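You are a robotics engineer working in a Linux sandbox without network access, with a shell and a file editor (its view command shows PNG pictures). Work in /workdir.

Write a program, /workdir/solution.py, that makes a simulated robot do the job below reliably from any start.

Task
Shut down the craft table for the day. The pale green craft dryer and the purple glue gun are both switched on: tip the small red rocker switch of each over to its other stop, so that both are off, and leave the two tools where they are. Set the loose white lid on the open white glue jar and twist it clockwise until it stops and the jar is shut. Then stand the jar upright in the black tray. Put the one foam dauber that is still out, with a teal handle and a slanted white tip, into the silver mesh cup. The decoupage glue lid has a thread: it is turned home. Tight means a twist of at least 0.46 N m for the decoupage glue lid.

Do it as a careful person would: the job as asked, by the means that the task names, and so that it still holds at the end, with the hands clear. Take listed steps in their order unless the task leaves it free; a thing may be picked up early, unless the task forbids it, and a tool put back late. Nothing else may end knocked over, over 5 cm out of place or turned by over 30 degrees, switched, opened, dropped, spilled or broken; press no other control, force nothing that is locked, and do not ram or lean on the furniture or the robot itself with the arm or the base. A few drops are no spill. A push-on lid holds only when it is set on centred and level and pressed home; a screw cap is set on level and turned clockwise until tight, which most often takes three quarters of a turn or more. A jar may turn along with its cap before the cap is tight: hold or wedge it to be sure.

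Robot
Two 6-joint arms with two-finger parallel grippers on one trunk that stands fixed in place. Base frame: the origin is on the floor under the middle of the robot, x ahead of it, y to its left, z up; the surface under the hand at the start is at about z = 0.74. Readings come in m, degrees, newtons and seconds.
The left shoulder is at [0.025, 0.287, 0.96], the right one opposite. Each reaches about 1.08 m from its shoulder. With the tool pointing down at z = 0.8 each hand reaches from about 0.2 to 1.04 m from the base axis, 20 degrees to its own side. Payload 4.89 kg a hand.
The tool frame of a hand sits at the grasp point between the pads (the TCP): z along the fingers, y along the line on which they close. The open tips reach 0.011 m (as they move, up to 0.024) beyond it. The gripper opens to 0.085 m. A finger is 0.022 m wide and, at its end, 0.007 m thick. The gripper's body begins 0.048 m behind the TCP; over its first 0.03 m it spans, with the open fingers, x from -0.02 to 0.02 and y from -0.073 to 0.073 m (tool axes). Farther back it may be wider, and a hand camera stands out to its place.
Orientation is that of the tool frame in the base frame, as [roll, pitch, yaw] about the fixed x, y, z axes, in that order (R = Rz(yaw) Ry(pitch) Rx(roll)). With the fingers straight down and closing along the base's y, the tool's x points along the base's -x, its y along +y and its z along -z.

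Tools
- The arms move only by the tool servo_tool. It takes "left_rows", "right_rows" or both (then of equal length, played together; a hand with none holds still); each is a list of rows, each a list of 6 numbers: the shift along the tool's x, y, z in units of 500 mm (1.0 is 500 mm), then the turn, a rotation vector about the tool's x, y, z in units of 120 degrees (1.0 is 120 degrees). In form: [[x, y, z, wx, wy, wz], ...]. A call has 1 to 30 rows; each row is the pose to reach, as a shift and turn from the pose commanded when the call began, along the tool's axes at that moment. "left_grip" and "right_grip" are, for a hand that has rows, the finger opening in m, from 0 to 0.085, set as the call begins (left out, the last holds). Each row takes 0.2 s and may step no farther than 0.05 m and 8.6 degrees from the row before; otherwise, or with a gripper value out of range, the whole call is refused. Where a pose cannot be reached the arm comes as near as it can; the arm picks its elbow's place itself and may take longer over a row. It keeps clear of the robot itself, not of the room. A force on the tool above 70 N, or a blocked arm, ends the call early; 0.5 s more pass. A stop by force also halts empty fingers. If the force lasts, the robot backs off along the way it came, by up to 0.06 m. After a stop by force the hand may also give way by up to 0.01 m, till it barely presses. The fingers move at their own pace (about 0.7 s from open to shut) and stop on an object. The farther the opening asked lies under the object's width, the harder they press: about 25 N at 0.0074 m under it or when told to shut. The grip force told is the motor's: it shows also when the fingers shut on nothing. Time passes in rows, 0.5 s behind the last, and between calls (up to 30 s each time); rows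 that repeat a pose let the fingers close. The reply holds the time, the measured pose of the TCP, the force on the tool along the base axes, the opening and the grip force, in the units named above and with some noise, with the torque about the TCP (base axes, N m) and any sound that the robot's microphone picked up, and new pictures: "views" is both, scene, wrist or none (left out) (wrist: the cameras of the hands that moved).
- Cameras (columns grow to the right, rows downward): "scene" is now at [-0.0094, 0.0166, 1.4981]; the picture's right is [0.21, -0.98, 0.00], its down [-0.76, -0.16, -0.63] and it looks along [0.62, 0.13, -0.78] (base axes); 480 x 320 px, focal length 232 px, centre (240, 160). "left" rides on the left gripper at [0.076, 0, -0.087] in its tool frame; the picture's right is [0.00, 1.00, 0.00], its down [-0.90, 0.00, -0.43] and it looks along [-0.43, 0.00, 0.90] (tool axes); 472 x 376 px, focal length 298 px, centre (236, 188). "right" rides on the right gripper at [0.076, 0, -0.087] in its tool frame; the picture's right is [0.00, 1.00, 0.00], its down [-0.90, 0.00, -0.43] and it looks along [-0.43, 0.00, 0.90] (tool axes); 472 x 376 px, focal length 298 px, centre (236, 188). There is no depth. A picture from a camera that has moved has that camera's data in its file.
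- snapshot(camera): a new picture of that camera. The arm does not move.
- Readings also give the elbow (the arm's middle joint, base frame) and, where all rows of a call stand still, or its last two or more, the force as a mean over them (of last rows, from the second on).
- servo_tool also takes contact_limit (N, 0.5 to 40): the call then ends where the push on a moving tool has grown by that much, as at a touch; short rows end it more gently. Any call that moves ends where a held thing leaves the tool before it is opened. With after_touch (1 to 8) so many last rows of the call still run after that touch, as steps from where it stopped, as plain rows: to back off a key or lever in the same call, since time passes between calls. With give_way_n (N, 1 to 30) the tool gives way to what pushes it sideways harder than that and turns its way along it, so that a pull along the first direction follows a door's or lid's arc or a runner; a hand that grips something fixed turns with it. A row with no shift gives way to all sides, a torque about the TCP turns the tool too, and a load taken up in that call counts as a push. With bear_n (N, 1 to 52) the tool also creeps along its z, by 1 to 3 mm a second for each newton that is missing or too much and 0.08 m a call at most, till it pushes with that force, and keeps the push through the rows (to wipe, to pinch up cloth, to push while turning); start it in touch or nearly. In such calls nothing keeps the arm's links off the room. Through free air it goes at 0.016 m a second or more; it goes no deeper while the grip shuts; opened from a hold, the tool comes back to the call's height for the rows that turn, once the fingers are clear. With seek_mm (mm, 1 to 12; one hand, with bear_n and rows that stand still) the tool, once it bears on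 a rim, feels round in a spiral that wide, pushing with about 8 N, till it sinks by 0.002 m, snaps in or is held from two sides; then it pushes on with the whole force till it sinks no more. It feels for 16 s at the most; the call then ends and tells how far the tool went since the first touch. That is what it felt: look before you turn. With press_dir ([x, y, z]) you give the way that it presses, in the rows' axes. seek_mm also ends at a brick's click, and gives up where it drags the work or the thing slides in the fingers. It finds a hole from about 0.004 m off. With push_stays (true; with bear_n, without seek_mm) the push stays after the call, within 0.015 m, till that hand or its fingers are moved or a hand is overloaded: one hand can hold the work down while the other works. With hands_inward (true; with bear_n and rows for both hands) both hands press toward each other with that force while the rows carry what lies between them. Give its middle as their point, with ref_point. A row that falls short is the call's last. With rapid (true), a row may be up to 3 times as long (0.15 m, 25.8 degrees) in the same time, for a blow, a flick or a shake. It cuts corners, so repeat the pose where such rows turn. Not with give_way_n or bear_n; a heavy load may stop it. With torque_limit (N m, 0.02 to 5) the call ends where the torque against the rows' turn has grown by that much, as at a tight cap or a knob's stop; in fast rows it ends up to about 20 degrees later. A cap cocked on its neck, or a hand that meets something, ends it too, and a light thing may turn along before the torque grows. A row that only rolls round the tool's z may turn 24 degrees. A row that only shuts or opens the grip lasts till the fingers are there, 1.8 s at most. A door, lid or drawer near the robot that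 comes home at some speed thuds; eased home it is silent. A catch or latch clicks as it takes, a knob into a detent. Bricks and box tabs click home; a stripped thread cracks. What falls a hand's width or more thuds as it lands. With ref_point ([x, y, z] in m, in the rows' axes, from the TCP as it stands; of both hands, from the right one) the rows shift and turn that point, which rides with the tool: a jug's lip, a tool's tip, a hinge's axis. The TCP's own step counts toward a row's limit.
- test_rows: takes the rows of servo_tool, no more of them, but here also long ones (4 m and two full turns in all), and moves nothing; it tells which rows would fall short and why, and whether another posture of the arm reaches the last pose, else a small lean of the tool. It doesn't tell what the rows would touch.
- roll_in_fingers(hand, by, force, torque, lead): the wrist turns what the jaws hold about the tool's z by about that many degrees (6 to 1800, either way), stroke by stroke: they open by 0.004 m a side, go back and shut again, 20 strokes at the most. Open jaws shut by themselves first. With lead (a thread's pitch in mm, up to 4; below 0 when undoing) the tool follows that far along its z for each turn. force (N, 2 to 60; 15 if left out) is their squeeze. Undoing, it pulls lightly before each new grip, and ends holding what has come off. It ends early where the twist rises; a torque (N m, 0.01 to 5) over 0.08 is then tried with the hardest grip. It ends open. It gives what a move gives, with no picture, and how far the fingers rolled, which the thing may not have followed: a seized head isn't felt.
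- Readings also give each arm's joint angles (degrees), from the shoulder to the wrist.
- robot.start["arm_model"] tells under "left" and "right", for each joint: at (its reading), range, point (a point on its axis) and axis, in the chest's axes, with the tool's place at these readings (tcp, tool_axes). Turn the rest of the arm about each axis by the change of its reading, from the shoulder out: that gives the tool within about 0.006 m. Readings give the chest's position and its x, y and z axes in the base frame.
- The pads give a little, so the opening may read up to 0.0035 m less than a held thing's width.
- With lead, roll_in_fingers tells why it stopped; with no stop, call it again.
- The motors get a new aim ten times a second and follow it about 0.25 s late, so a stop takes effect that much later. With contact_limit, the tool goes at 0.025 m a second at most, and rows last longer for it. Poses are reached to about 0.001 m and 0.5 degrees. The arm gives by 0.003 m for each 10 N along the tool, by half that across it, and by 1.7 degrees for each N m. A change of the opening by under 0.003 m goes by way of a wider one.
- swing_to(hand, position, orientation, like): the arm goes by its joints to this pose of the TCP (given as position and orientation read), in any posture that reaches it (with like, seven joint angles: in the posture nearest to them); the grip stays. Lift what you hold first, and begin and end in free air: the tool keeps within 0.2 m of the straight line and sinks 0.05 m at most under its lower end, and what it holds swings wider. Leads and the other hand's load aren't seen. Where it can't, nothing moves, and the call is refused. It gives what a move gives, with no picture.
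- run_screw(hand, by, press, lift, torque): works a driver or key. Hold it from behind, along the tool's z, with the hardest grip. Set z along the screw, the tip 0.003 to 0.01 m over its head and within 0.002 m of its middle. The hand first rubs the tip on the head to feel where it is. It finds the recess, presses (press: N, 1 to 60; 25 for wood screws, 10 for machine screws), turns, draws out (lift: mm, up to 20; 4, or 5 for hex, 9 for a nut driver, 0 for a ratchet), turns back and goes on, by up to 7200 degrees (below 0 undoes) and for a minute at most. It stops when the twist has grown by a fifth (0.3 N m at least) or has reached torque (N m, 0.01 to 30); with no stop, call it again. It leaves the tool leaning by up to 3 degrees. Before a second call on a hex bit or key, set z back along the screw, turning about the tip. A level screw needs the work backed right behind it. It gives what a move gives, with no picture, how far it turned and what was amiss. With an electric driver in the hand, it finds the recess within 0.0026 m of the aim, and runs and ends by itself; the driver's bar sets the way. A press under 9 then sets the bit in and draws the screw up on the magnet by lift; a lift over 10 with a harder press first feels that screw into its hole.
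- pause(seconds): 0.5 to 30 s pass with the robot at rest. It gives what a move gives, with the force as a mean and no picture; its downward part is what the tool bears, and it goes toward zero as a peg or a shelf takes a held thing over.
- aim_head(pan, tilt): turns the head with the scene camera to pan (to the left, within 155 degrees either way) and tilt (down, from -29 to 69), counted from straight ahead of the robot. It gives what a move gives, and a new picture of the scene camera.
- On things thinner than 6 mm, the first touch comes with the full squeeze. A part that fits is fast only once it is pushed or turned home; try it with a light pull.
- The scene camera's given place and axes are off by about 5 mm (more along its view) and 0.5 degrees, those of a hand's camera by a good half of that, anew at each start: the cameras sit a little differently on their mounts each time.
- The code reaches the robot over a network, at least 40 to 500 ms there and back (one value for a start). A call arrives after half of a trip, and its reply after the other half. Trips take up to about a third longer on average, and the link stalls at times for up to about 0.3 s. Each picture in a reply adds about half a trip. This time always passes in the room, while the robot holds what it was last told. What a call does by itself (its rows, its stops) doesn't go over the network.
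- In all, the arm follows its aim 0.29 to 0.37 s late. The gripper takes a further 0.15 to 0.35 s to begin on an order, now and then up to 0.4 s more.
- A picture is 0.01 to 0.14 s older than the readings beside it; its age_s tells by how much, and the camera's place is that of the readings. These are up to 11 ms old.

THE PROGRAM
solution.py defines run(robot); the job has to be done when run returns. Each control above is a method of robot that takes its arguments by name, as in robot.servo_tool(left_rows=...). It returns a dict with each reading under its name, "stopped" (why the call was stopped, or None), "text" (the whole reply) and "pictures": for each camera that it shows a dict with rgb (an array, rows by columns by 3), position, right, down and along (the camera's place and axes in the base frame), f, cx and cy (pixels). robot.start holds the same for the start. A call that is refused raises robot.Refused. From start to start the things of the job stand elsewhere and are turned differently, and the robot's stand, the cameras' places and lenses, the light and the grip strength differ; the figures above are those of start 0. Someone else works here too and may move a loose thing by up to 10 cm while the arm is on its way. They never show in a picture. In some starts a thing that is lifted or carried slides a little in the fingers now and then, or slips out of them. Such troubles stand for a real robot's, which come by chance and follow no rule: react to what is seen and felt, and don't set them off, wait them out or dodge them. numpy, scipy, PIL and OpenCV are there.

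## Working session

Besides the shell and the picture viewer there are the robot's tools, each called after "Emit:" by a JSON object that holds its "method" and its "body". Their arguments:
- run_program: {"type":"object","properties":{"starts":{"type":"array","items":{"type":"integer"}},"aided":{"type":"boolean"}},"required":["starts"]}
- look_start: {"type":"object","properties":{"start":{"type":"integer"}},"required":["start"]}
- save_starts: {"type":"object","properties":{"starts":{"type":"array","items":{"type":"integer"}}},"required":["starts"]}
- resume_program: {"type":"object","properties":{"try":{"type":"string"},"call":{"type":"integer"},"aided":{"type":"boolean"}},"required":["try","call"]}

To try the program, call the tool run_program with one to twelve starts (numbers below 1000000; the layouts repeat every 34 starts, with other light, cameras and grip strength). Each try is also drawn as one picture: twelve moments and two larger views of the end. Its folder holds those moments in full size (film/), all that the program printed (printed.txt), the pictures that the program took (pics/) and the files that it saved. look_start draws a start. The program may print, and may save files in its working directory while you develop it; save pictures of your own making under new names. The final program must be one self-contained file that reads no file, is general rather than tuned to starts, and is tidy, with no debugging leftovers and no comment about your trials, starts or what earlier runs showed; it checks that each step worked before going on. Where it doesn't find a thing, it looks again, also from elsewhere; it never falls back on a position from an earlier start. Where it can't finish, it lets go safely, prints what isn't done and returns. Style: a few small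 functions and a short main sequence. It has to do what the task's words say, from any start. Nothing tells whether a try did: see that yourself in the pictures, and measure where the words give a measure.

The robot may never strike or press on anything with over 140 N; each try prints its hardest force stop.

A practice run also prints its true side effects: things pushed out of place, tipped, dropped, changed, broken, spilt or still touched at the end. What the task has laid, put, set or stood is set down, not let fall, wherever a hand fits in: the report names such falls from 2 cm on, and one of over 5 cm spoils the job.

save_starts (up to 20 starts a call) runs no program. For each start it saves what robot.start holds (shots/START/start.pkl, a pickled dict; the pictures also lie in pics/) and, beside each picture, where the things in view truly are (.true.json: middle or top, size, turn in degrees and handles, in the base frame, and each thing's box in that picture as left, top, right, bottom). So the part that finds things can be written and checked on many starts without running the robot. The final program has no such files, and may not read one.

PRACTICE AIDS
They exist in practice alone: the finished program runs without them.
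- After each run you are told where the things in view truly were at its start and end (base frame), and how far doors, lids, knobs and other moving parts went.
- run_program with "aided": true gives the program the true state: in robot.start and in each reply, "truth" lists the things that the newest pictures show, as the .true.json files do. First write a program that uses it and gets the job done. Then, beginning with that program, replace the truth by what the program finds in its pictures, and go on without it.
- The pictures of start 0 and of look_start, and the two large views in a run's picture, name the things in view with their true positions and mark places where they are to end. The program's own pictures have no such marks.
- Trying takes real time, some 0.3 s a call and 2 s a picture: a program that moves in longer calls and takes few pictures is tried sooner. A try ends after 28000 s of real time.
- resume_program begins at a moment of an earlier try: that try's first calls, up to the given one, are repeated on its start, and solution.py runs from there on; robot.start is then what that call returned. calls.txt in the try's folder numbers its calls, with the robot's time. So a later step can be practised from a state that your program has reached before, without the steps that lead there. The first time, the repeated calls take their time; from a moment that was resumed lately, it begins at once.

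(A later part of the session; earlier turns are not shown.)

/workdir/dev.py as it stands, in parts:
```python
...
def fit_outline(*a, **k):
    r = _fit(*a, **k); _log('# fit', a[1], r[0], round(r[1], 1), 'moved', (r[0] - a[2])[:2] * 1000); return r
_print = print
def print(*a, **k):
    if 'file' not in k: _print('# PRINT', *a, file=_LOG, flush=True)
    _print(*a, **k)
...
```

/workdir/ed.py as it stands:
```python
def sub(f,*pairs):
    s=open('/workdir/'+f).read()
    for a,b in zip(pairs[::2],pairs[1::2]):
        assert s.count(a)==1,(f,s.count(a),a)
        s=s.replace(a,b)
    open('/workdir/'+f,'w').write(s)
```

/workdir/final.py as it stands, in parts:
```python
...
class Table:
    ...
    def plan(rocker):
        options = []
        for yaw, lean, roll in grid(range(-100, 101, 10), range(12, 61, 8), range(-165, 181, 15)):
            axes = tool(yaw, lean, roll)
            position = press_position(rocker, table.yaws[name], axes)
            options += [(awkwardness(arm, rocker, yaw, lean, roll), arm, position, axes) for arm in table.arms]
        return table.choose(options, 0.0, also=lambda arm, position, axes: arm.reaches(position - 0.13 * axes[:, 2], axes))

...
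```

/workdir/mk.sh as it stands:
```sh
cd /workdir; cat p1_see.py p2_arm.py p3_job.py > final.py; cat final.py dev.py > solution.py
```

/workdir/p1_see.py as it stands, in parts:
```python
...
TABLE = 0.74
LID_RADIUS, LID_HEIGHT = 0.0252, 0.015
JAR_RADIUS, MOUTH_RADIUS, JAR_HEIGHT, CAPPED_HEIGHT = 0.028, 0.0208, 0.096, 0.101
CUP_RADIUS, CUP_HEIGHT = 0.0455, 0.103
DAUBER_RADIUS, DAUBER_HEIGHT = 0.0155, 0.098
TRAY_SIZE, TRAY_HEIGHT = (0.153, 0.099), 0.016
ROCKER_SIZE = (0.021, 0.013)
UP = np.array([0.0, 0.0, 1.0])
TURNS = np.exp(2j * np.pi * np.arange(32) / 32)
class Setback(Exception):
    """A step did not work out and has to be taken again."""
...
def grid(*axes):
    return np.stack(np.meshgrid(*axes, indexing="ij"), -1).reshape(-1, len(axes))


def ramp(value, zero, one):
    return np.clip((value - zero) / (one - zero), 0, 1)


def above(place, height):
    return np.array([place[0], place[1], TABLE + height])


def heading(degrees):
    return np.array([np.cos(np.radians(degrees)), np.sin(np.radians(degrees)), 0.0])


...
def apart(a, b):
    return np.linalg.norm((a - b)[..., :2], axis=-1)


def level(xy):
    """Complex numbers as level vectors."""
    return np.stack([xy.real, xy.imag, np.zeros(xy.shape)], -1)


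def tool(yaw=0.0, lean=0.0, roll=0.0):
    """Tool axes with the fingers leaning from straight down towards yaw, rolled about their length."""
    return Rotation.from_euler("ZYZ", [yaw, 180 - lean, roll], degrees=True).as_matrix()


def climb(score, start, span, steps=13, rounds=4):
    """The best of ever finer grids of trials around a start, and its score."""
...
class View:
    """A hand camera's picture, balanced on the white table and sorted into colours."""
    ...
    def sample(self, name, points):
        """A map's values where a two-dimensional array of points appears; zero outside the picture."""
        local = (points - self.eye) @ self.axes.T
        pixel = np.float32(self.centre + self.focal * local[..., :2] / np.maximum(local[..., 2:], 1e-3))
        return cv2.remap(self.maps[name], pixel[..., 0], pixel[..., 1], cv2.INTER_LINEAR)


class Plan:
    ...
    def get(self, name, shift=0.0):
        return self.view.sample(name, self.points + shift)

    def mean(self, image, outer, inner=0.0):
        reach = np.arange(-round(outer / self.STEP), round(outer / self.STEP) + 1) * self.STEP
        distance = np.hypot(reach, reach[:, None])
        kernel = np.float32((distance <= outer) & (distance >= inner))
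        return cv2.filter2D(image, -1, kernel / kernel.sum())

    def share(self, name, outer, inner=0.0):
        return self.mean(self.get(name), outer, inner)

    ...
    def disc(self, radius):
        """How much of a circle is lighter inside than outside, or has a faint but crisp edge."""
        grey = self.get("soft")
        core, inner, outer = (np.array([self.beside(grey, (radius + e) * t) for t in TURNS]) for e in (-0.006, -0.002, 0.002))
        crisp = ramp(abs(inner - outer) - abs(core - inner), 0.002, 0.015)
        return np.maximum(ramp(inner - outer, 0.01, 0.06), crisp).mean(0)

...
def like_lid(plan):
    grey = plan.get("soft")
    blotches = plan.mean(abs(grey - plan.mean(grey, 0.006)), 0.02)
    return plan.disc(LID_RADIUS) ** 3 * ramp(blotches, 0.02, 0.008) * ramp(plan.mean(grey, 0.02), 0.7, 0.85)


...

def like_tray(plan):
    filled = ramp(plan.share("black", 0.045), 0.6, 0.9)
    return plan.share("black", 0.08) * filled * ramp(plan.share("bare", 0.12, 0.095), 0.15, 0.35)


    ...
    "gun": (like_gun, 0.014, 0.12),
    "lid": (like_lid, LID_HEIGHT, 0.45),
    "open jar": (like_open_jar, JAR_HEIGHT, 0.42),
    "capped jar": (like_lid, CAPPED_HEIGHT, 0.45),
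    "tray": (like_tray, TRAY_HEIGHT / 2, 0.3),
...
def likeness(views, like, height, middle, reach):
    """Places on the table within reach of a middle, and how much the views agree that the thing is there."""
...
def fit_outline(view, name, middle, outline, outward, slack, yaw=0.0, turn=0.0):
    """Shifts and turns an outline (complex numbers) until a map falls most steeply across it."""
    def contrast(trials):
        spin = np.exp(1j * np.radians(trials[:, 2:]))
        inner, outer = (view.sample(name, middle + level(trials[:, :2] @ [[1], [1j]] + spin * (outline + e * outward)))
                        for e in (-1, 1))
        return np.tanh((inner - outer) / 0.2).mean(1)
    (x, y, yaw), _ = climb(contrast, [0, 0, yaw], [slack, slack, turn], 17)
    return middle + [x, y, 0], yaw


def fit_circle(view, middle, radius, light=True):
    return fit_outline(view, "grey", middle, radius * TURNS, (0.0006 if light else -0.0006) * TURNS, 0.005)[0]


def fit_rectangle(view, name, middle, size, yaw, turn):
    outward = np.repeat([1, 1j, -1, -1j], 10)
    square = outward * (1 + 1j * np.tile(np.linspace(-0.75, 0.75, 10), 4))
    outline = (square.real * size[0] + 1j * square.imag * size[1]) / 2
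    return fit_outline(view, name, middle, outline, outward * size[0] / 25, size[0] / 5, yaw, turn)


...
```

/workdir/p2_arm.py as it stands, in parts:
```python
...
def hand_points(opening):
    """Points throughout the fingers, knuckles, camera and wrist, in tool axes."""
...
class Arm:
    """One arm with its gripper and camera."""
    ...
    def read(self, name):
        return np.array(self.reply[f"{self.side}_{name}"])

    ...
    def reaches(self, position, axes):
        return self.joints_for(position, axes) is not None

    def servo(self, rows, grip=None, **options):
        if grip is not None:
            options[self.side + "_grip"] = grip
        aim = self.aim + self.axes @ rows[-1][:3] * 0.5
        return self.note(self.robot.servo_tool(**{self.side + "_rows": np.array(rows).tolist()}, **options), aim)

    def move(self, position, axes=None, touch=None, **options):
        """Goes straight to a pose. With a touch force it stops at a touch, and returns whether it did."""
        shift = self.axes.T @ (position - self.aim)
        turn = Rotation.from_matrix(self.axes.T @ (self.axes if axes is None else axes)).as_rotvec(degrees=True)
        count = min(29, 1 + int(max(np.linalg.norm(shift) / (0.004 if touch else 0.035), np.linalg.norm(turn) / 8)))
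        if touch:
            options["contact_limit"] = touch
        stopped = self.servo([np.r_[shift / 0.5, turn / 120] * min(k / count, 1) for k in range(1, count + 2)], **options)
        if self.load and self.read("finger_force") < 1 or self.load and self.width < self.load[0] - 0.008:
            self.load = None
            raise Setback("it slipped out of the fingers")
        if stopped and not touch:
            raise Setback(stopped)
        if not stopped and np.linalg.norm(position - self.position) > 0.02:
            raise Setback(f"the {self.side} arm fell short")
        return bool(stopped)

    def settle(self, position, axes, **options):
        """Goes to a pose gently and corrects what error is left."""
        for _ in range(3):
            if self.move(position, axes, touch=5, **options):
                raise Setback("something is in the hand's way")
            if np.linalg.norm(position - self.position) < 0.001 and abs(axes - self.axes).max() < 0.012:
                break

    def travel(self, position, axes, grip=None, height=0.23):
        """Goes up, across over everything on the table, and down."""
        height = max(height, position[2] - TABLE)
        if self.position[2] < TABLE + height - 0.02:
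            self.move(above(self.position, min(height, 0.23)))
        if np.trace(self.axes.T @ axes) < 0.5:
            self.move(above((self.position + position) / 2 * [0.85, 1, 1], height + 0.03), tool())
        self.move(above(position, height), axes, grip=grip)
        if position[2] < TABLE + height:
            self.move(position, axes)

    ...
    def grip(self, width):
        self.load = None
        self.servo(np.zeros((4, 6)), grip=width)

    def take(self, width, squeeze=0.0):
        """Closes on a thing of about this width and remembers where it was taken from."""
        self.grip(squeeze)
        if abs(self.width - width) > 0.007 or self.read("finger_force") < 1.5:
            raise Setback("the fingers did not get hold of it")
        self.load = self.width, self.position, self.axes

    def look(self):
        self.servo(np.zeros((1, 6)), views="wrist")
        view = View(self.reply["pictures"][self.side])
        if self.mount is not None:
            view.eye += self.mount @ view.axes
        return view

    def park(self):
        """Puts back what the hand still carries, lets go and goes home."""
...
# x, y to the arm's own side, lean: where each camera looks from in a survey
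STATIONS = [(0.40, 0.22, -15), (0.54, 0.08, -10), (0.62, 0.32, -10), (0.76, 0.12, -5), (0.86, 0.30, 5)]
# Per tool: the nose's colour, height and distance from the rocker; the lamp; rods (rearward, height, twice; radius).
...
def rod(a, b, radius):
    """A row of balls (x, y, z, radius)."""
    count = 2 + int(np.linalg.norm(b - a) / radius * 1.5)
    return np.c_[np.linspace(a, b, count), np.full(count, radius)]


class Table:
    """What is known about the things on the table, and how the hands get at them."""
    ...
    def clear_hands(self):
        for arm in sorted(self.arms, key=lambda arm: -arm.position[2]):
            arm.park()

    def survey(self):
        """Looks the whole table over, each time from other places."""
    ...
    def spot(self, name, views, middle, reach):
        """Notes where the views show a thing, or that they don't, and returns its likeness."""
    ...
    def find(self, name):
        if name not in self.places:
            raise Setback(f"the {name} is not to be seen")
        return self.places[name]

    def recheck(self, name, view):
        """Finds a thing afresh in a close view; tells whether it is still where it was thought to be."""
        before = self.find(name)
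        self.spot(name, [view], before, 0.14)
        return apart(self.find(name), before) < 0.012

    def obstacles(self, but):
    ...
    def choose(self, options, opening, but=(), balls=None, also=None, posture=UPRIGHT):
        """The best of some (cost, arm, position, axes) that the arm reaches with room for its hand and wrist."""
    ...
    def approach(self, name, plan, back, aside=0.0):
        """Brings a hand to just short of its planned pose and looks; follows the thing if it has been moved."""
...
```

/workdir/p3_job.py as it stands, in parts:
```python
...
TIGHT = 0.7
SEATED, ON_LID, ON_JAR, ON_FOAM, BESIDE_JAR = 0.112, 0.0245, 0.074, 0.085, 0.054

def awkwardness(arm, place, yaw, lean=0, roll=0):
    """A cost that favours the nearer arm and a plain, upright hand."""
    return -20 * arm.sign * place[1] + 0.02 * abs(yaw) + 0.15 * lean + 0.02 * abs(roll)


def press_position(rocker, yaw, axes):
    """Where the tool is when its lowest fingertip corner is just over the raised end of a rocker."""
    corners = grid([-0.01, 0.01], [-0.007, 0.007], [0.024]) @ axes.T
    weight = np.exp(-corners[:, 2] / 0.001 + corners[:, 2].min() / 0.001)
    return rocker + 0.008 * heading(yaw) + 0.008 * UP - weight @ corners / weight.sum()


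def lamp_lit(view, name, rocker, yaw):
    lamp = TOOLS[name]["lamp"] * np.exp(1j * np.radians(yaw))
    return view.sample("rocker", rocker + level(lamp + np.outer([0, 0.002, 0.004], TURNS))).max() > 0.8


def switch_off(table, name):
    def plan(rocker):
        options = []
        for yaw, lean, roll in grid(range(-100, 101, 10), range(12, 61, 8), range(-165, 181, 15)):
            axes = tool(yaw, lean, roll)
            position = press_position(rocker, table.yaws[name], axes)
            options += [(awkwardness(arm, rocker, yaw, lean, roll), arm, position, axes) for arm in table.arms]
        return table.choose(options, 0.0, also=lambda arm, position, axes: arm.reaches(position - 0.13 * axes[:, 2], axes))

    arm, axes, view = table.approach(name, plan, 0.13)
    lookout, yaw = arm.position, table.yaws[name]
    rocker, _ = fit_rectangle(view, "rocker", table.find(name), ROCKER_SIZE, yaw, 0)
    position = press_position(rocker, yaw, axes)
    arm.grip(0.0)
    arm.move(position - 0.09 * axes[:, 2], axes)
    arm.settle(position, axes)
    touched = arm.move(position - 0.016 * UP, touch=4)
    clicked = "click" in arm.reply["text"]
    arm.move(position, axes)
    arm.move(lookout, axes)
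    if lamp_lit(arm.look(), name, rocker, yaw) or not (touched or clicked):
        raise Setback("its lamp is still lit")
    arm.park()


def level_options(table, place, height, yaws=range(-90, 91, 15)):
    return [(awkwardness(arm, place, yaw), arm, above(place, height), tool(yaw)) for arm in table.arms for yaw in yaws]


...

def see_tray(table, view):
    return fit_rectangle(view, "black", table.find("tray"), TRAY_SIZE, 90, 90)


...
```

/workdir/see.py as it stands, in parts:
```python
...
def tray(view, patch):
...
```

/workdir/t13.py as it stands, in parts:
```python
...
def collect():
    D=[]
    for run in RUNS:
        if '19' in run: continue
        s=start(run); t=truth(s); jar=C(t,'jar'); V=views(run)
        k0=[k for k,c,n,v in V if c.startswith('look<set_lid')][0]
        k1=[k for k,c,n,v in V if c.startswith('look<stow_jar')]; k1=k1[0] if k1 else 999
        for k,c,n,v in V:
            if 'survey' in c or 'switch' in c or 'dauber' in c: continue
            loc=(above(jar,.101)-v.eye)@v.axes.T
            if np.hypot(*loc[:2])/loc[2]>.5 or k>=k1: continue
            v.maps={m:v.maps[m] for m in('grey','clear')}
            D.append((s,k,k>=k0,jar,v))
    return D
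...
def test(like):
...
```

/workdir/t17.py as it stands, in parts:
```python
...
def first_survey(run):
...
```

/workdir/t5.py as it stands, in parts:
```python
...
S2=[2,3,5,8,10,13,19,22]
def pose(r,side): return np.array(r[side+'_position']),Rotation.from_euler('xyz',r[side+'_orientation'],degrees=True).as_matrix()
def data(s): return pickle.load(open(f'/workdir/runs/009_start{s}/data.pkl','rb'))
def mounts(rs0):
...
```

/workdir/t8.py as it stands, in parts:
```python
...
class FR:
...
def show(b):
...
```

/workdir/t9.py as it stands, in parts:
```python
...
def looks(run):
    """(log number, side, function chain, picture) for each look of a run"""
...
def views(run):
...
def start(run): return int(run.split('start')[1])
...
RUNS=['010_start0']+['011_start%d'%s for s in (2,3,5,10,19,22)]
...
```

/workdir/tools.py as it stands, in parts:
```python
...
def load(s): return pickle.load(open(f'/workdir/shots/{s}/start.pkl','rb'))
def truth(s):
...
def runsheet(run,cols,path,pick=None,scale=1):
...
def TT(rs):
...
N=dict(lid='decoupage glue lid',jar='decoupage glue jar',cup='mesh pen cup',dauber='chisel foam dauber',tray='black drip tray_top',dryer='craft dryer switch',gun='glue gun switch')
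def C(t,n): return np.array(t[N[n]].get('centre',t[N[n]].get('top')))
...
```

View /workdir/o.png

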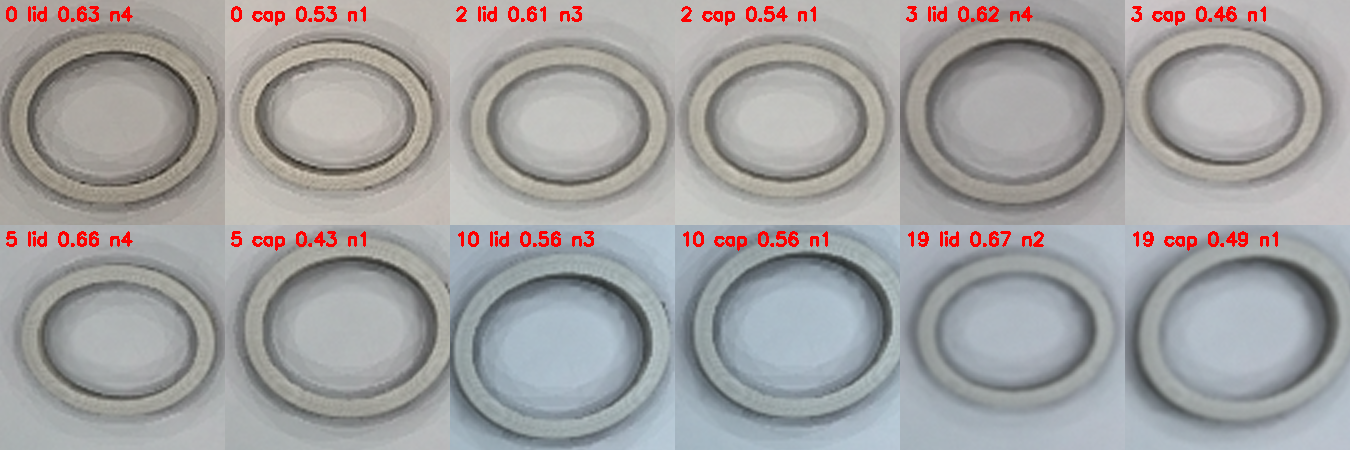

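```bash
cd /workdir; python3 - <<'E'
from ed import sub
sub('p1_see.py','''    return plan.disc(LID_RADIUS) ** 3 * ramp(blotches, 0.02, 0.008) * ramp(plan.mean(grey, 0.02), 0.7, 0.85)''',
'''    bulge = plan.mean(grey, 0.01) - plan.mean(grey, 0.021, 0.017)
    flat = ramp(blotches, 0.02, 0.008) * ramp(bulge, 0.045, 0.015)
    return plan.disc(LID_RADIUS) ** 3 * flat * ramp(plan.mean(grey, 0.02), 0.7, 0.85)''')
sub('t13.py',"for m in('grey','clear')","for m in('grey','clear','soft')")
E
sh mk.sh; rm cap.pkl; python3 t17.py | cut -c1-30; python3 -c "
from t13 import *
test(F.like_lid)
from t5 import data,mounts,pose,S2
for s in S2:
    d=data(s); m=mounts(d['survey'])
    def vw(r):
        side=list(r['pictures'])[0]; v=F.View(r['pictures'][side]); v.eye+=pose(r,side)[1]@m[side]; return v
    S=[vw(r) for r in d['survey']]; c=C(TT(d['survey']),'lid')
    P,sc=F.likeness(S,F.like_lid,.015,np.array([.7,0,0]),.55); o=[sc[apart(P,c)<.02].max(),sc[apart(P,c)>.04].max()]
    o.append(F.likeness(S,F.like_lid,.101,np.array([.7,0,0]),.55)[1].max())
    for k in ('lid','lid2'): o.append(F.likeness([vw(d[k])],F.like_lid,.015,c,.02)[1].max())
    print(s,np.round(o,2).tolist())
"
```

```text
0 lid 0.96/0.54 cap 0.23 daube
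2 lid 0.91/0.50 cap 0.24 daube
3 lid 0.93/0.54 cap 0.29 daube
5 lid 0.93/0.58 cap 0.32 daube
10 lid 0.94/0.53 cap 0.26 daub
19 lid 0.95/0.54 cap 0.25 daub
22 lid 0.94/0.53 cap 0.28 daub
 pos [0.52 0.53 0.53 0.55 0.56 0.57 0.6  0.6  0.69 0.74 0.74 0.76] 
 neg [0.37 0.35 0.29 0.21 0.2  0.19]  open [0. 0. 0. 0.] 7
2 [0.9100000262260437, 0.5099999904632568, 0.41999998688697815, 0.8399999737739563, 0.8399999737739563]
3 [0.9100000262260437, 0.5299999713897705, 0.25, 0.8399999737739563, 0.8399999737739563]
5 [0.9200000166893005, 0.5699999928474426, 0.2800000011920929, 0.8399999737739563, 0.8399999737739563]
8 [0.949999988079071, 0.49000000953674316, 0.27000001072883606, 0.8399999737739563, 0.8399999737739563]
10 [0.9100000262260437, 0.5, 0.44999998807907104, 0.8399999737739563, 0.8399999737739563]
13 [0.949999988079071, 0.46000000834465027, 0.2800000011920929, 0.8399999737739563, 0.8399999737739563]
19 [0.8299999833106995, 0.5199999809265137, 0.23999999463558197, 0.8399999737739563, 0.8399999737739563]
22 [0.9100000262260437, 0.47999998927116394, 0.3700000047683716, 0.7400000095367432, 0.8399999737739563]
```

```bash
cd /workdir; python3 - <<'E'
from ed import sub
sub('p1_see.py','(like_lid, LID_HEIGHT, 0.45)','(like_lid, LID_HEIGHT, 0.65)','(like_lid, CAPPED_HEIGHT, 0.45)','(like_lid, CAPPED_HEIGHT, 0.55)')
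E
sh mk.sh; cat > t19.py <<'E'
from t17 import *
from t5 import data,mounts,pose,S2
import pickle,os
def collect():
    D=[]
    for s in S2:
        d=data(s); m=mounts(d['survey'])
        def vw(r):
            side=list(r['pictures'])[0]; v=F.View(r['pictures'][side]); v.eye+=pose(r,side)[1]@m[side]; return v
        D.append((s,[vw(d['cup'])]+[vw(r) for r in d['survey']]))
    for run in RUNS:
        S,V=first_survey(run)
        for k,c,n,v in [x for x in V if 'approach<stow_dauber' in x[1]][:3 if '22' in run else 1]: D.append((start(run),[v]+S))
    for s,vs in D:
        for v in vs: v.maps={m:v.maps[m] for m in('grey','clear','soft')}
    return D
if not os.path.exists('cup.pkl'): pickle.dump(collect(),open('cup.pkl','wb'))
D=pickle.load(open('cup.pkl','rb'))
def test(f):
    for s,vs in D:
        t=truth(s); cup=C(t,'cup'); sg=1 if t[N['cup']]['yaw']<0 else -1
        tr=np.array([[-.016,-.011],[-.001,.019]])*sg+cup[:2]
        tips=np.array(f(vs,cup)); i=cdist(tr,tips[:,:2]).argmin(1)
        print(s,np.round((tips[i,:2]-tr)*1000).astype(int).tolist(),np.round(tips[i,2]-.74,3).tolist(),end=' | ')
    print()
def old(views,cup):
    maps = [likeness(views, lambda plan: plan.disc(0.0145) ** 3, height, cup, 0.034) for height in (0.07, 0.08, 0.09)]
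    places, score = maps[0][0], ndimage.gaussian_filter(np.mean([score ** 2 for _, score in maps], 0), 1.5)
    tips=[]
    while len(tips) < 2:
        tips.append(places[np.unravel_index(score.argmax(), score.shape)])
        score *= apart(places, tips[-1]) > 0.024
    return tips
def new(views,cup,w=3,r=.015,pw=3):
    heights=np.arange(.068,.1,.005)
    def like(plan):
        g=plan.get('soft'); return plan.disc(r)**pw*ramp(plan.mean(abs(g-plan.mean(g,.004)),.011),.04,.015)
    maps=[likeness(views[:1]*w+views[1:],like,h,cup,.028) for h in heights]
    places=np.array([p+h*UP for (p,_),h in zip(maps,heights)]); score=ndimage.gaussian_filter(np.array([s for _,s in maps]),(0,1,1))
    tips=[]
    while len(tips)<2:
        tips.append(places[np.unravel_index(score.argmax(),score.shape)]); print(f'{score.max():.2f}',end=' ')
        score*=apart(places,tips[-1])>.026
    print(f'({score.max():.2f})',end=' ')
    return tips
if __name__=='__main__':
    test(old); test(new)
E
python3 t19.py
```

```text
2 [[6, 1], [-3, -1]] [0.0, 0.0] | 3 [[6, -1], [-3, -1]] [0.0, 0.0] | 5 [[6, -1], [-1, -1]] [0.0, 0.0] | 8 [[6, 1], [-1, -1]] [0.0, 0.0] | 10 [[4, 1], [-3, -1]] [0.0, 0.0] | 13 [[6, 1], [-3, -1]] [0.0, 0.0] | 19 [[4, 1], [-3, -1]] [0.0, 0.0] | 22 [[8, 1], [-7, 1]] [0.0, 0.0] | 0 [[6, -1], [-1, 1]] [0.0, 0.0] | 2 [[4, -1], [-1, -1]] [0.0, 0.0] | 3 [[4, -1], [-1, 1]] [0.0, 0.0] | 5 [[4, -1], [1, 1]] [0.0, 0.0] | 22 [[6, 1], [-5, 3]] [0.0, 0.0] | 22 [[6, -1], [1, 1]] [0.0, 0.0] | 22 [[6, -1], [-5, 3]] [0.0, 0.0] | 
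0.95 0.72 (0.32) 2 [[0, -1], [-1, -1]] [0.093, 0.078] | 0.95 0.88 (0.30) 3 [[2, 1], [-1, -1]] [0.088, 0.073] | 0.95 0.83 (0.33) 5 [[2, -1], [1, -1]] [0.088, 0.073] | 0.96 0.84 (0.34) 8 [[2, 1], [-3, -1]] [0.088, 0.083] | 0.95 0.71 (0.37) 10 [[0, 1], [-7, -1]] [0.088, 0.088] | 0.96 0.83 (0.34) 13 [[2, 1], [-3, -1]] [0.088, 0.083] | 0.95 0.76 (0.35) 19 [[2, 1], [-7, -1]] [0.088, 0.088] | 0.96 0.77 (0.40) 22 [[0, 1], [-1, 1]] [0.093, 0.073] | 0.96 0.86 (0.26) 0 [[2, -1], [1, 1]] [0.088, 0.073] | 0.96 0.77 (0.32) 2 [[0, -1], [-1, -1]] [0.093, 0.078] | 0.96 0.86 (0.32) 3 [[0, 1], [1, 1]] [0.093, 0.068] | 0.96 0.85 (0.33) 5 [[0, -1], [3, -1]] [0.093, 0.068] | 0.95 0.74 (0.47) 22 [[4, 1], [-1, 3]] [0.088, 0.073] | 0.96 0.69 (0.42) 22 [[0, 1], [-1, 1]] [0.093, 0.073] | 0.95 0.77 (0.49) 22 [[0, -1], [-1, 3]] [0.093, 0.073] | 
```

```bash
cd /workdir; python3 - <<'E'
from ed import sub
sub('p1_see.py','''    (x, y, yaw), _ = climb(contrast, [0, 0, yaw], [slack, slack, turn], 17)
    return middle + [x, y, 0], yaw''','''    (x, y, yaw), fit = climb(contrast, [0, 0, yaw], [slack, slack, turn], 17)
    return middle + [x, y, 0], yaw, fit''',
'until a map falls most steeply across it."""','until a map falls most steeply across it; tells how well it fits."""',
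'''def like_tray(plan):''','''def like_tip(plan):
    grey = plan.get("soft")
    return plan.disc(0.015) ** 3 * ramp(plan.mean(abs(grey - plan.mean(grey, 0.004)), 0.011), 0.04, 0.015)


def like_tray(plan):''')
sub('dev.py',"'moved', (r[0]","round(r[2], 2), 'moved', (r[0]")
E
sh mk.sh; cat > t20.py <<'E'
from t17 import *
rng=np.random.default_rng(0)
for run in RUNS:
    s=start(run); t=truth(s); V=views(run); tray=C(t,'tray'); tray[2]=.748; yaw=t[N['tray']]['yaw']+90
    vs=[(k,v) for k,c,n,v in V if c.startswith('look<stow_jar')]; o=[]
    for k,v in vs:
        c,y,f=fit_rectangle(v,'black',tray,TRAY_SIZE,90,90); o.append(f'{np.round((c-tray)[:2]*1000)} {f:.2f}')
        bad=[]
        for i in range(12):
            d=heading(rng.uniform(0,360))*rng.uniform(.02,.1); c2,_,f2=fit_rectangle(v,'black',tray+d,TRAY_SIZE,90,90)
            if apart(c2,tray)>.012: bad.append(f2)
        o.append(f'wrong<{max(bad):.2f}')
    ds=[(k,v) for k,c,n,v in V if c.startswith('look<stow_dauber')]; cup=C(t,'cup')
    for (k,v),lift in zip(ds,(.135,.14)):
        tips=[above(cup+[-.016,-.011,0],.093),above(cup+[-.001,.019,0],.073)]; foot=above(cup+[.019,-.005,0],.004)
        o.append('cling '+' '.join(f'{likeness([v],like_tip,tip[2]-TABLE+lift,tip,.015)[1].max():.2f}' for tip in tips)+f" {likeness([v],lambda p:p.share('teal',.012),lift+.02,foot,.02)[1].max():.2f}")
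    print(s,*o,sep=' | ')
E
python3 t20.py
```

```text
0 | [-2. -1.] 0.83 | wrong<0.55 | [4. 3.] 0.92 | wrong<0.53 | cling 0.35 0.12 0.55 | cling 0.55 0.22 0.34
2 | [2. 1.] 0.82 | wrong<0.61 | [ 7. -1.] 0.90 | wrong<0.60 | cling 0.33 0.12 0.60 | cling 0.41 0.62 0.35
3 | [-1. -1.] 0.77 | wrong<0.48 | [ 9. -4.] 0.91 | wrong<0.42 | cling 0.36 0.12 0.54 | cling 0.37 0.62 0.29
5 | [-3. -5.] 0.82 | wrong<0.48 | [ 3. -4.] 0.90 | wrong<0.43 | cling 0.34 0.25 0.78 | cling 0.32 0.64 0.41
10
19
22 | [2. 2.] 0.78 | wrong<0.66 | [7. 6.] 0.90 | wrong<0.58
```

```bash
cd /workdir; cat > x1.py <<'E'

def run(robot):
    L=Arm(robot,'left')
    p=L.position.copy()
    L.move(p+0.045*UP); L.look()
    L.grip(0.0); print(L.width); L.look()
    L.move(p+0.14*UP); L.look()
E
cat p1_see.py p2_arm.py x1.py > solution.py
```

```text
(no output)
```

Emit:
{"method": "resume_program", "body": {"try": "011_start5", "call": 200}}

```text
start 5: the program ran to its end; ended at 496 s after 6 calls; force stops 0; side effects: none; picture: runs/013_start5/film.png
truly, at the start (base frame, m): craft dryer switch middle [0.896, -0.276, 0.801], turned to 10.0 degrees (shut -10.0, open 10.0); decoupage glue jar middle [0.554, -0.231, 0.788], turned -63.0 degrees; black drip tray top [0.361, -0.079, 0.743], turned 7.0 degrees; chisel foam dauber middle [0.502, -0.37, 0.76], turned 168.0 degrees; mesh pen cup middle [0.818, 0.189, 0.792], turned -90.0 degrees; chisel foam dauber head middle [0.505, -0.371, 0.803]; white o letter middle [0.714, -0.351, 0.743], turned -94.0 degrees; white h letter middle [0.71, -0.291, 0.743], turned -87.0 degrees; masking tape roll middle [0.42, 0.1, 0.746], turned -90.0 degrees; green o letter middle [0.71, -0.223, 0.743], turned -84.0 degrees; house-shaped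 wooden box middle [0.643, 0.161, 0.758], turned -130.0 degrees; red house plaque middle [0.639, 0.157, 0.749], turned -130.0 degrees; decoupage glue lid middle [0.61, -0.07, 0.747], turned -90.0 degrees; green h letter middle [0.714, -0.163, 0.743], turned -92.0 degrees; black drip tray middle [0.361, -0.081, 0.748], turned 7.0 degrees
truly, at the end (base frame, m): craft dryer switch middle [0.896, -0.276, 0.801], turned to -10.0 degrees (shut -10.0, open 10.0); glue gun switch middle [0.969, -0.055, 0.753], turned to -10.0 degrees (shut -10.0, open 10.0); decoupage glue jar middle [0.355, -0.082, 0.792], turned -63.0 degrees; black drip tray top [0.361, -0.079, 0.743], turned 7.0 degrees; mesh pen cup middle [0.822, 0.191, 0.792], turned -86.0 degrees; chisel foam dauber head middle [0.844, 0.201, 0.807]; round foam dauber head middle [0.806, 0.179, 0.804]; short foam dauber head middle [0.812, 0.21, 0.793]; paste tub lid middle [0.907, 0.15, 0.779], turned 60.0 degrees; black candle holder middle [0.738, 0.17, 0.799], turned -90.0 degrees; round foam dauber middle [0.806, 0.179, 0.759], turned -86.0 degrees; short foam dauber middle [0.812, 0.21, 0.758], turned -83.0 degrees; blue paste tub middle [0.907, 0.15, 0.761], turned 60.0 degrees; glue stick in the gun middle [0.955, -0.058, 0.858], slid to 0.0 (shut 0.0, open 0.048); glue gun trigger middle [0.889, -0.055, 0.802], turned to -0.0 degrees (shut 0.0, open 16.0); long gingham paper middle [0.739, 0.368, 0.745]
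truly, parts that move: craft dryer switch turns from -10 (shut) to 10 (open) degrees: 10 at the start, -10 to 10 on the way, -10 at the end; glue gun trigger turns from 0 (shut) to 16 (open) degrees: -0 at the start, -0 to -0 on the way, -0 at the end; glue gun switch turns from -10 (shut) to 10 (open) degrees: -10 at the start, -10 to -10 on the way, -10 at the end; glue stick in the gun slides from 0 (shut) to 48 (open) mm: 0 at the start, 0 to 0 on the way, 0 at the end
0.0002
```

```bash
cd /workdir; python3 -c "
from tools import *
runsheet('013_start5',3,'o.png',slice(-3,None))
"
```

```text
3
```

View /workdir/o.png

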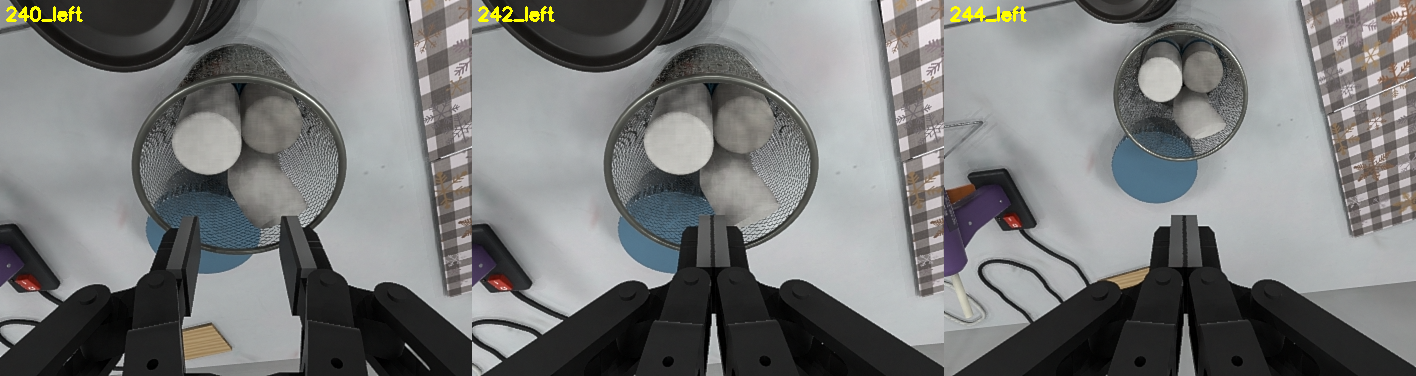

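```bash
cd /workdir; python3 - <<'E'
from ed import sub
sub('p2_arm.py',
'''        shift = self.axes.T @ (position - self.aim)
        turn = Rotation.from_matrix(self.axes.T @ (self.axes if axes is None else axes)).as_rotvec(degrees=True)
        count = min(29, 1 + int(max(np.linalg.norm(shift) / (0.004 if touch else 0.035), np.linalg.norm(turn) / 8)))
        if touch:
            options["contact_limit"] = touch
        stopped = self.servo([np.r_[shift / 0.5, turn / 120] * min(k / count, 1) for k in range(1, count + 2)], **options)
        if self.load and self.read("finger_force") < 1 or self.load and self.width < self.load[0] - 0.008:
            self.load = None
            raise Setback("it slipped out of the fingers")
        if stopped and not touch:
            raise Setback(stopped)
        if not stopped and np.linalg.norm(position - self.position) > 0.02:
            raise Setback(f"the {self.side} arm fell short")
        return bool(stopped)
''','''        axes = self.axes if axes is None else axes
        if touch:
            options["contact_limit"] = touch
        for _ in range(4):
            shift = self.axes.T @ (position - self.aim)
            turn = Rotation.from_matrix(self.axes.T @ axes).as_rotvec(degrees=True)
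            count = min(29, 1 + int(max(np.linalg.norm(shift) / (0.004 if touch else 0.035), np.linalg.norm(turn) / 8)))
            rows = [np.r_[shift / 0.5, turn / 120] * min(k / count, 1) for k in range(1, count + 2)]
            stopped = self.servo(rows, **options)
            if self.load and (self.read("finger_force") < 1 or self.width < self.load[0] - 0.008):
                self.load = None
                raise Setback("it slipped out of the fingers")
            if stopped and not touch:
                raise Setback(stopped)
            if stopped or np.linalg.norm(position - self.position) < 0.015:
                return bool(stopped)
        raise Setback(f"the {self.side} arm fell short")
''',
'''    def travel(self, position, axes, grip=None, height=0.23):''','''    def over(self, place, axes, height):
        """The point above a place, drawn in towards the trunk as far as the arm needs to reach it."""
        points = [above(place * share, height) for share in np.arange(1, 0.85, -0.015)]
        return next((point for point in points if self.reaches(point, axes)), points[0])

    def travel(self, position, axes, grip=None, height=0.23):''',
'self.move(above(self.position, min(height, 0.23)))','self.move(self.over(self.position, self.axes, min(height, 0.23)))',
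'''        self.move(above(position, height), axes, grip=grip)
        if position[2] < TABLE + height:
''','''        self.move(self.over(position, axes, height), axes, grip=grip)
        if np.linalg.norm(position - self.position) > 0.005:
''','(0.54, 0.08, -10)','(0.54, 0.13, -10)')
sub('p3_job.py',
'ON_FOAM, BESIDE_JAR = 0.112, 0.0245, 0.074, 0.085, 0.054','ON_FOAM, BESIDE_JAR = 0.112, 0.0245, 0.074, 0.078, 0.054',
'rocker + 0.008 * heading(yaw)','rocker + 0.009 * heading(yaw)',
'''    return view.sample("rocker", rocker + level(lamp + np.outer([0, 0.002, 0.004], TURNS))).max() > 0.8''',
'''    return view.sample("lamp", rocker + level(lamp + np.outer(np.linspace(0, 0.009, 7), TURNS))).max() > 0.39''',
'''    rocker, _ = fit_rectangle(view, "rocker", table.find(name), ROCKER_SIZE, yaw, 0)''','''    rocker = fit_rectangle(view, "rocker", table.find(name), ROCKER_SIZE, yaw, 0)[0]''')
s=open('p3_job.py').read()
a=s.index('def see_tray'); 
s=s[:a]+'''def see_tray(view, guess):
    """The middle of the tray whose outline is near a guess."""
    tray, _, fit = fit_rectangle(view, "black", guess, TRAY_SIZE, 90, 90)
    if fit < 0.6 or apart(tray, guess) > 0.02:
        raise Setback("the tray is not where it was")
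    return tray


def stow_jar(table):
    jar = table.find("capped jar")
    arm, axes, view = table.approach("tray", lambda tray: table.choose(
        level_options(table, tray, ON_JAR), 0.075, but=["capped jar"],
        also=lambda arm, _, axes: arm.reaches(above(jar, 0.23), axes)), 0.17)
    tray = see_tray(view, table.find("tray"))
    _, axes, view = table.approach("capped jar", lambda jar: table.choose(
        [option for option in level_options(table, jar, ON_JAR) if option[1] is arm], 0.08, but=["capped jar"]), 0.13)
    jar = fit_circle(view, table.find("capped jar"), LID_RADIUS)
    arm.settle(above(jar, ON_JAR), axes, grip=0.08)
    arm.take(2 * JAR_RADIUS)
    way = np.linspace(above(jar, 0.06), above(tray, 0.06), 30)
    balls = table.obstacles(but=["capped jar"])
    lift = 0.045 if (cdist(way, balls[:, :3]) - balls[:, 3]).min() > 0.055 else 0.125
    arm.move(above(jar, ON_JAR + lift))
    arm.move(above(tray, ON_JAR + lift))
    tray = see_tray(arm.look(), tray)
    arm.move(above(tray, ON_JAR + 0.04), axes)
    if not arm.move(above(tray, ON_JAR - 0.01), touch=3):
        raise Setback("the jar met no floor")
    arm.grip(0.08)
    arm.move(above(tray, 0.24), axes)
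    view = arm.look()
    table.places["capped jar"] = tray
    if not table.recheck("capped jar", view):
        raise Setback("the jar does not stand in the tray")
    see_tray(view, tray)
    arm.park()


def tips_in_cup(views, cup):
    """The tops of the round daubers that are already in the cup."""
    heights = np.arange(0.068, 0.1, 0.005)
    maps = [likeness(views, like_tip, height, cup, 0.028) for height in heights]
    places = maps[0][0] + heights[:, None, None, None] * UP
    score = ndimage.gaussian_filter(np.array([score for _, score in maps]), (0, 1, 1))
    tips = []
    while score.max() > 0.45 and len(tips) < 2:
        tips.append(places[np.unravel_index(score.argmax(), score.shape)])
        score *= apart(places, tips[-1]) > 0.026
    return tips


def headings(axes):
    return [Rotation.from_euler("z", angle, degrees=True).as_matrix() @ axes for angle in range(-135, 136, 15)]


def plan_drop(table, cup, tips):
    """A pose that stands the dauber in the cup's free place with the fingers clear of the tips there.

    Also gives the way from the dauber's foot to the tool, in tool axes."""
    away = sum((cup - tip for tip in tips), np.zeros(3)) * [1, 1, 0]
    away /= np.linalg.norm(away) + 1e-6
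    hold, dauber = 0.004 * away + ON_FOAM * UP, table.find("dauber")
    rim = np.c_[above(cup, CUP_HEIGHT) + (CUP_RADIUS + 0.005) * level(TURNS), np.zeros(len(TURNS))]
    balls = np.vstack([rim] + [rod(above(tip, 0.03), tip - 0.004 * UP, DAUBER_RADIUS) for tip in tips])
    options = []
    for yaw, lean, roll, short in grid(range(-90, 91, 6), range(0, 41, 10), [0, 180], [0, 0.006, 0.012]):
        axes = tool(yaw, lean, roll)
        position = above(cup + 0.02 * away, 0.004 + short) + hold - 0.015 * axes[:, 2]
        options += [(awkwardness(arm, cup, yaw, lean, roll) + 700 * short, arm, position, axes) for arm in table.arms]
    arm, position, axes = table.choose(options, 0.03, but=["cup", "dauber"], balls=balls, also=lambda arm, position, axes: (
        arm.reaches(position + 0.125 * UP, axes) and any(arm.reaches(above(dauber, 0.23), a) for a in headings(axes))))
    return arm, position, axes, hold @ axes - [0, 0, 0.015]


def stow_dauber(table):
    _, _, view = table.approach("cup", lambda cup: plan_drop(table, cup, [])[:3], 0.13)
    cup = table.find("cup")
    arm, drop, drop_axes, hold = plan_drop(table, cup, tips_in_cup(3 * [view] + table.views, cup))
    _, axes, _ = table.approach("dauber", lambda dauber: table.choose(
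        [(abs(axes - tool()).sum(), arm, above(dauber, 0) + axes @ hold, axes) for axes in headings(drop_axes)],
        0.06, but=["dauber"], also=lambda arm, position, axes: arm.reaches(position + 0.14 * UP, axes)), 0.065, 0.06)
    position = above(table.find("dauber"), 0) + axes @ hold
    arm.move(position - 0.05 * axes[:, 2], axes)
    arm.settle(position, axes, grip=0.06)
    arm.take(0.014, squeeze=0.012)
    arm.travel(drop + 0.125 * UP, drop_axes, height=0.24)
    if not table.recheck("cup", arm.look()):
        raise Setback("the cup has been moved")
    arm.move(drop + 0.11 * UP, drop_axes)
    arm.move(drop, drop_axes, touch=2.5)
    if arm.position[2] > drop[2] + 0.012:
        raise Setback("the dauber does not go into the cup")
    for _ in range(3):
        arm.grip(0.036)
        arm.move(drop + 0.04 * UP, drop_axes, touch=10)
        arm.grip(0.0)
        if arm.width < 0.002:
            break
        arm.move(drop, drop_axes, touch=2.5)
    arm.move(drop + 0.125 * UP, drop_axes)
    table.spot("dauber", [arm.look()], cup, 0.14)
    if "dauber" in table.places:
        raise Setback("the dauber is not in the cup")
    arm.park()


def find_all(table):
    for name in ("dryer", "gun", "lid", "open jar", "tray", "cup", "dauber"):
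        table.find(name)


def attempt(table, step, tries=5):
    """Takes a step, and after each setback lets go, looks afresh and takes it again."""
    for _ in range(tries):
        try:
            if not table.views:
                table.survey()
            step(table)
            return True
        except (Setback, table.arms[0].robot.Refused) as reason:
            print("Setback:", reason)
            table.views = []
    return False


def run(robot):
    table = Table(robot)
    attempt(table, find_all, tries=2)
    chores = [[("switch off the craft dryer", lambda table: switch_off(table, "dryer"))],
              [("switch off the glue gun", lambda table: switch_off(table, "gun"))],
              [("set the lid on the jar", set_lid), ("twist the lid tight", tighten_lid),
               ("stand the jar in the tray", stow_jar)],
              [("put the dauber into the cup", stow_dauber)]]
    for steps in chores:
        while steps and attempt(table, steps[0][1]):
            steps.pop(0)
    try:
        table.clear_hands()
    except (Setback, robot.Refused) as reason:
        print("The hands could not go home:", reason)
    left = [name for steps in chores for name, _ in steps]
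    print("Not done: " + "; ".join(left) if left else "All done.")
'''
open('p3_job.py','w').write(s)
E
sh mk.sh; cat > t21.py <<'E'
from t19 import *
from t8 import FR,show
import time
for run in RUNS:
    s=start(run); S,V=first_survey(run); T=F.Table(FR(s)); T.views=S
    for n in F.LOOKS: T.spot(n,S,np.array([.7,0,0]),.55)
    T.places.setdefault('dauber',C(truth(s),'dauber')); cup=T.places['cup']; t0=time.time()
    a=plan_drop(T,cup,[]); tips=tips_in_cup(S,cup); b=plan_drop(T,cup,tips)
    t=truth(s); c=C(t,'cup'); sg=1 if t[N['cup']]['yaw']<0 else -1; pts=b[1]+hand_points(.036)@b[2].T; o=[]
    for d,top in (([-.016,-.011],.833),([-.001,.019],.813)):
        r=np.maximum(apart(pts,c+sg*np.r_[d,0])-.0155,0); o.append(np.hypot(r,np.maximum(pts[:,2]-top,0)).min()*1000)
    o.append((.0445-apart(pts[pts[:,2]<.843],c)).min()*1000)
    print(s,show(a),show(b),np.round((b[1]-above(cup,0))*1000),np.round(b[3]*1000),'gaps',np.round(o,1),round(time.time()-t0))
    for k,c_,n,v in [x for x in V if 'switch_off' in x[1]][:4]:
        name='dryer' if k<39 and not(k>33 and 'approach' in c_ and v.eye[1]-T.places['dryer'][1]>.03) else 'gun'
    print('   lamp',[int(lamp_lit(v,name,T.places[name],T.yaws[name])) for (k,c_,n,v),name in zip([x for x in V if 'switch_off' in x[1]][:4],['dryer','dryer','gun','gun'])])
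E
python3 t21.py 2>&1 | grep -v -i warn
```

```text
0 l(-24,0,0) l(-24,0,0) [ 21. -11.  97.] [ -4.  -0. -93.] gaps [ 8.7  7.4 -3.3] 2
   lamp [1, 0, 1, 0]
2 l(-36,0,0) l(-24,10,0) [20. -7. 97.] [-17.   0. -91.] gaps [ 8.3 10.  -5.2] 2
   lamp [1, 0, 1, 0]
3 l(-18,0,0) l(-30,0,0) [ 20. -13.  97.] [ -4.  -0. -93.] gaps [ 6.   8.3 -3. ] 2
   lamp [1, 0, 1, 0]
5 l(-60,10,0) l(-24,10,0) [ 19. -10.  97.] [-17.  -0. -91.] gaps [ 7.9  9.3 -4.3] 9
   lamp [1, 0, 1, 0]
10 l(-60,0,0) l(-18,10,0) [ 19. -11.  97.] [-17.  -1. -91.] gaps [ 8.8  5.8 -5.6] 2
   lamp [1, 0, 1, 0]
19 l(-0,0,0) l(36,20,0) [15. 11. 96.] [-30.   0. -87.] gaps [16.1  0.  -4. ] 2
   lamp [1, 0, 1, 0]
22 l(-18,30,0) l(-24,20,0) [-25.  15.  96.] [-23.   1. -90.] gaps [ 5.7  7.1 -9.9] 5
   lamp [1, 0, 1, 0]
```

```bash
cd /workdir; python3 - <<'E'
from ed import sub
sub('p3_job.py','np.c_[above(cup, CUP_HEIGHT) + (CUP_RADIUS + 0.005) * level(TURNS), np.zeros(len(TURNS))]','np.c_[above(cup, CUP_HEIGHT - 0.005) + (CUP_RADIUS + 0.012) * level(TURNS), np.full(len(TURNS), 0.008)]')
sub('t21.py',"    o.append((.0445-apart(pts[pts[:,2]<.843],c)).min()*1000)\n","    for w in (.014,.036): pts=b[1]+hand_points(w)@b[2].T; o.append((.0445-apart(pts[pts[:,2]<.843],c)).min()*1000)\n",
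"tips=tips_in_cup(S,cup)","tips=tips_in_cup(3*[v for k,c,n,v in V if 'approach<stow_d' in c][:1]+S,cup)")
E
sh mk.sh; python3 t21.py 2>&1 | grep -v -i "warn\|lamp"
```

```text
0 l(-24,0,0) l(-18,0,0) [23. -7. 97.] [ -4.   0. -93.] gaps [10.4  5.8  2.7 -3.8] 2
2 l(-36,0,0) l(-18,0,0) [23. -8. 97.] [ -4.  -0. -93.] gaps [12.   7.1  1.6 -4.7] 2
3 l(-18,0,0) l(-30,0,0) [ 20. -13.  97.] [ -4.  -0. -93.] gaps [ 6.   8.3  3.6 -3. ] 2
5 l(-60,10,0) l(-24,10,0) [ 19. -10.  97.] [-17.  -0. -91.] gaps [ 7.9  9.3  1.9 -4.3] 9
10 l(-60,0,0) l(-30,0,0) [ 21. -12.  97.] [ -4.   0. -93.] gaps [ 6.3  8.7  3.7 -2.7] 2
19 l(-0,0,0) l(36,0,0) [19. 14. 97.] [ -4.   0. -93.] gaps [21.   2.2  2.6 -4.2] 2
22 l(-6,30,-0) l(-24,20,0) [-26.  13. 108.] [-23.   0. -90.] gaps [ 5.2 18.6  1.7 -5.3] 7
```

```bash
cd /workdir; sed -i 's/arm.grip(0.036)/arm.grip(0.034)/' p3_job.py; sh mk.sh; python3 -c "import solution" ; rm -f log.txt
```

```text
(no output)
```

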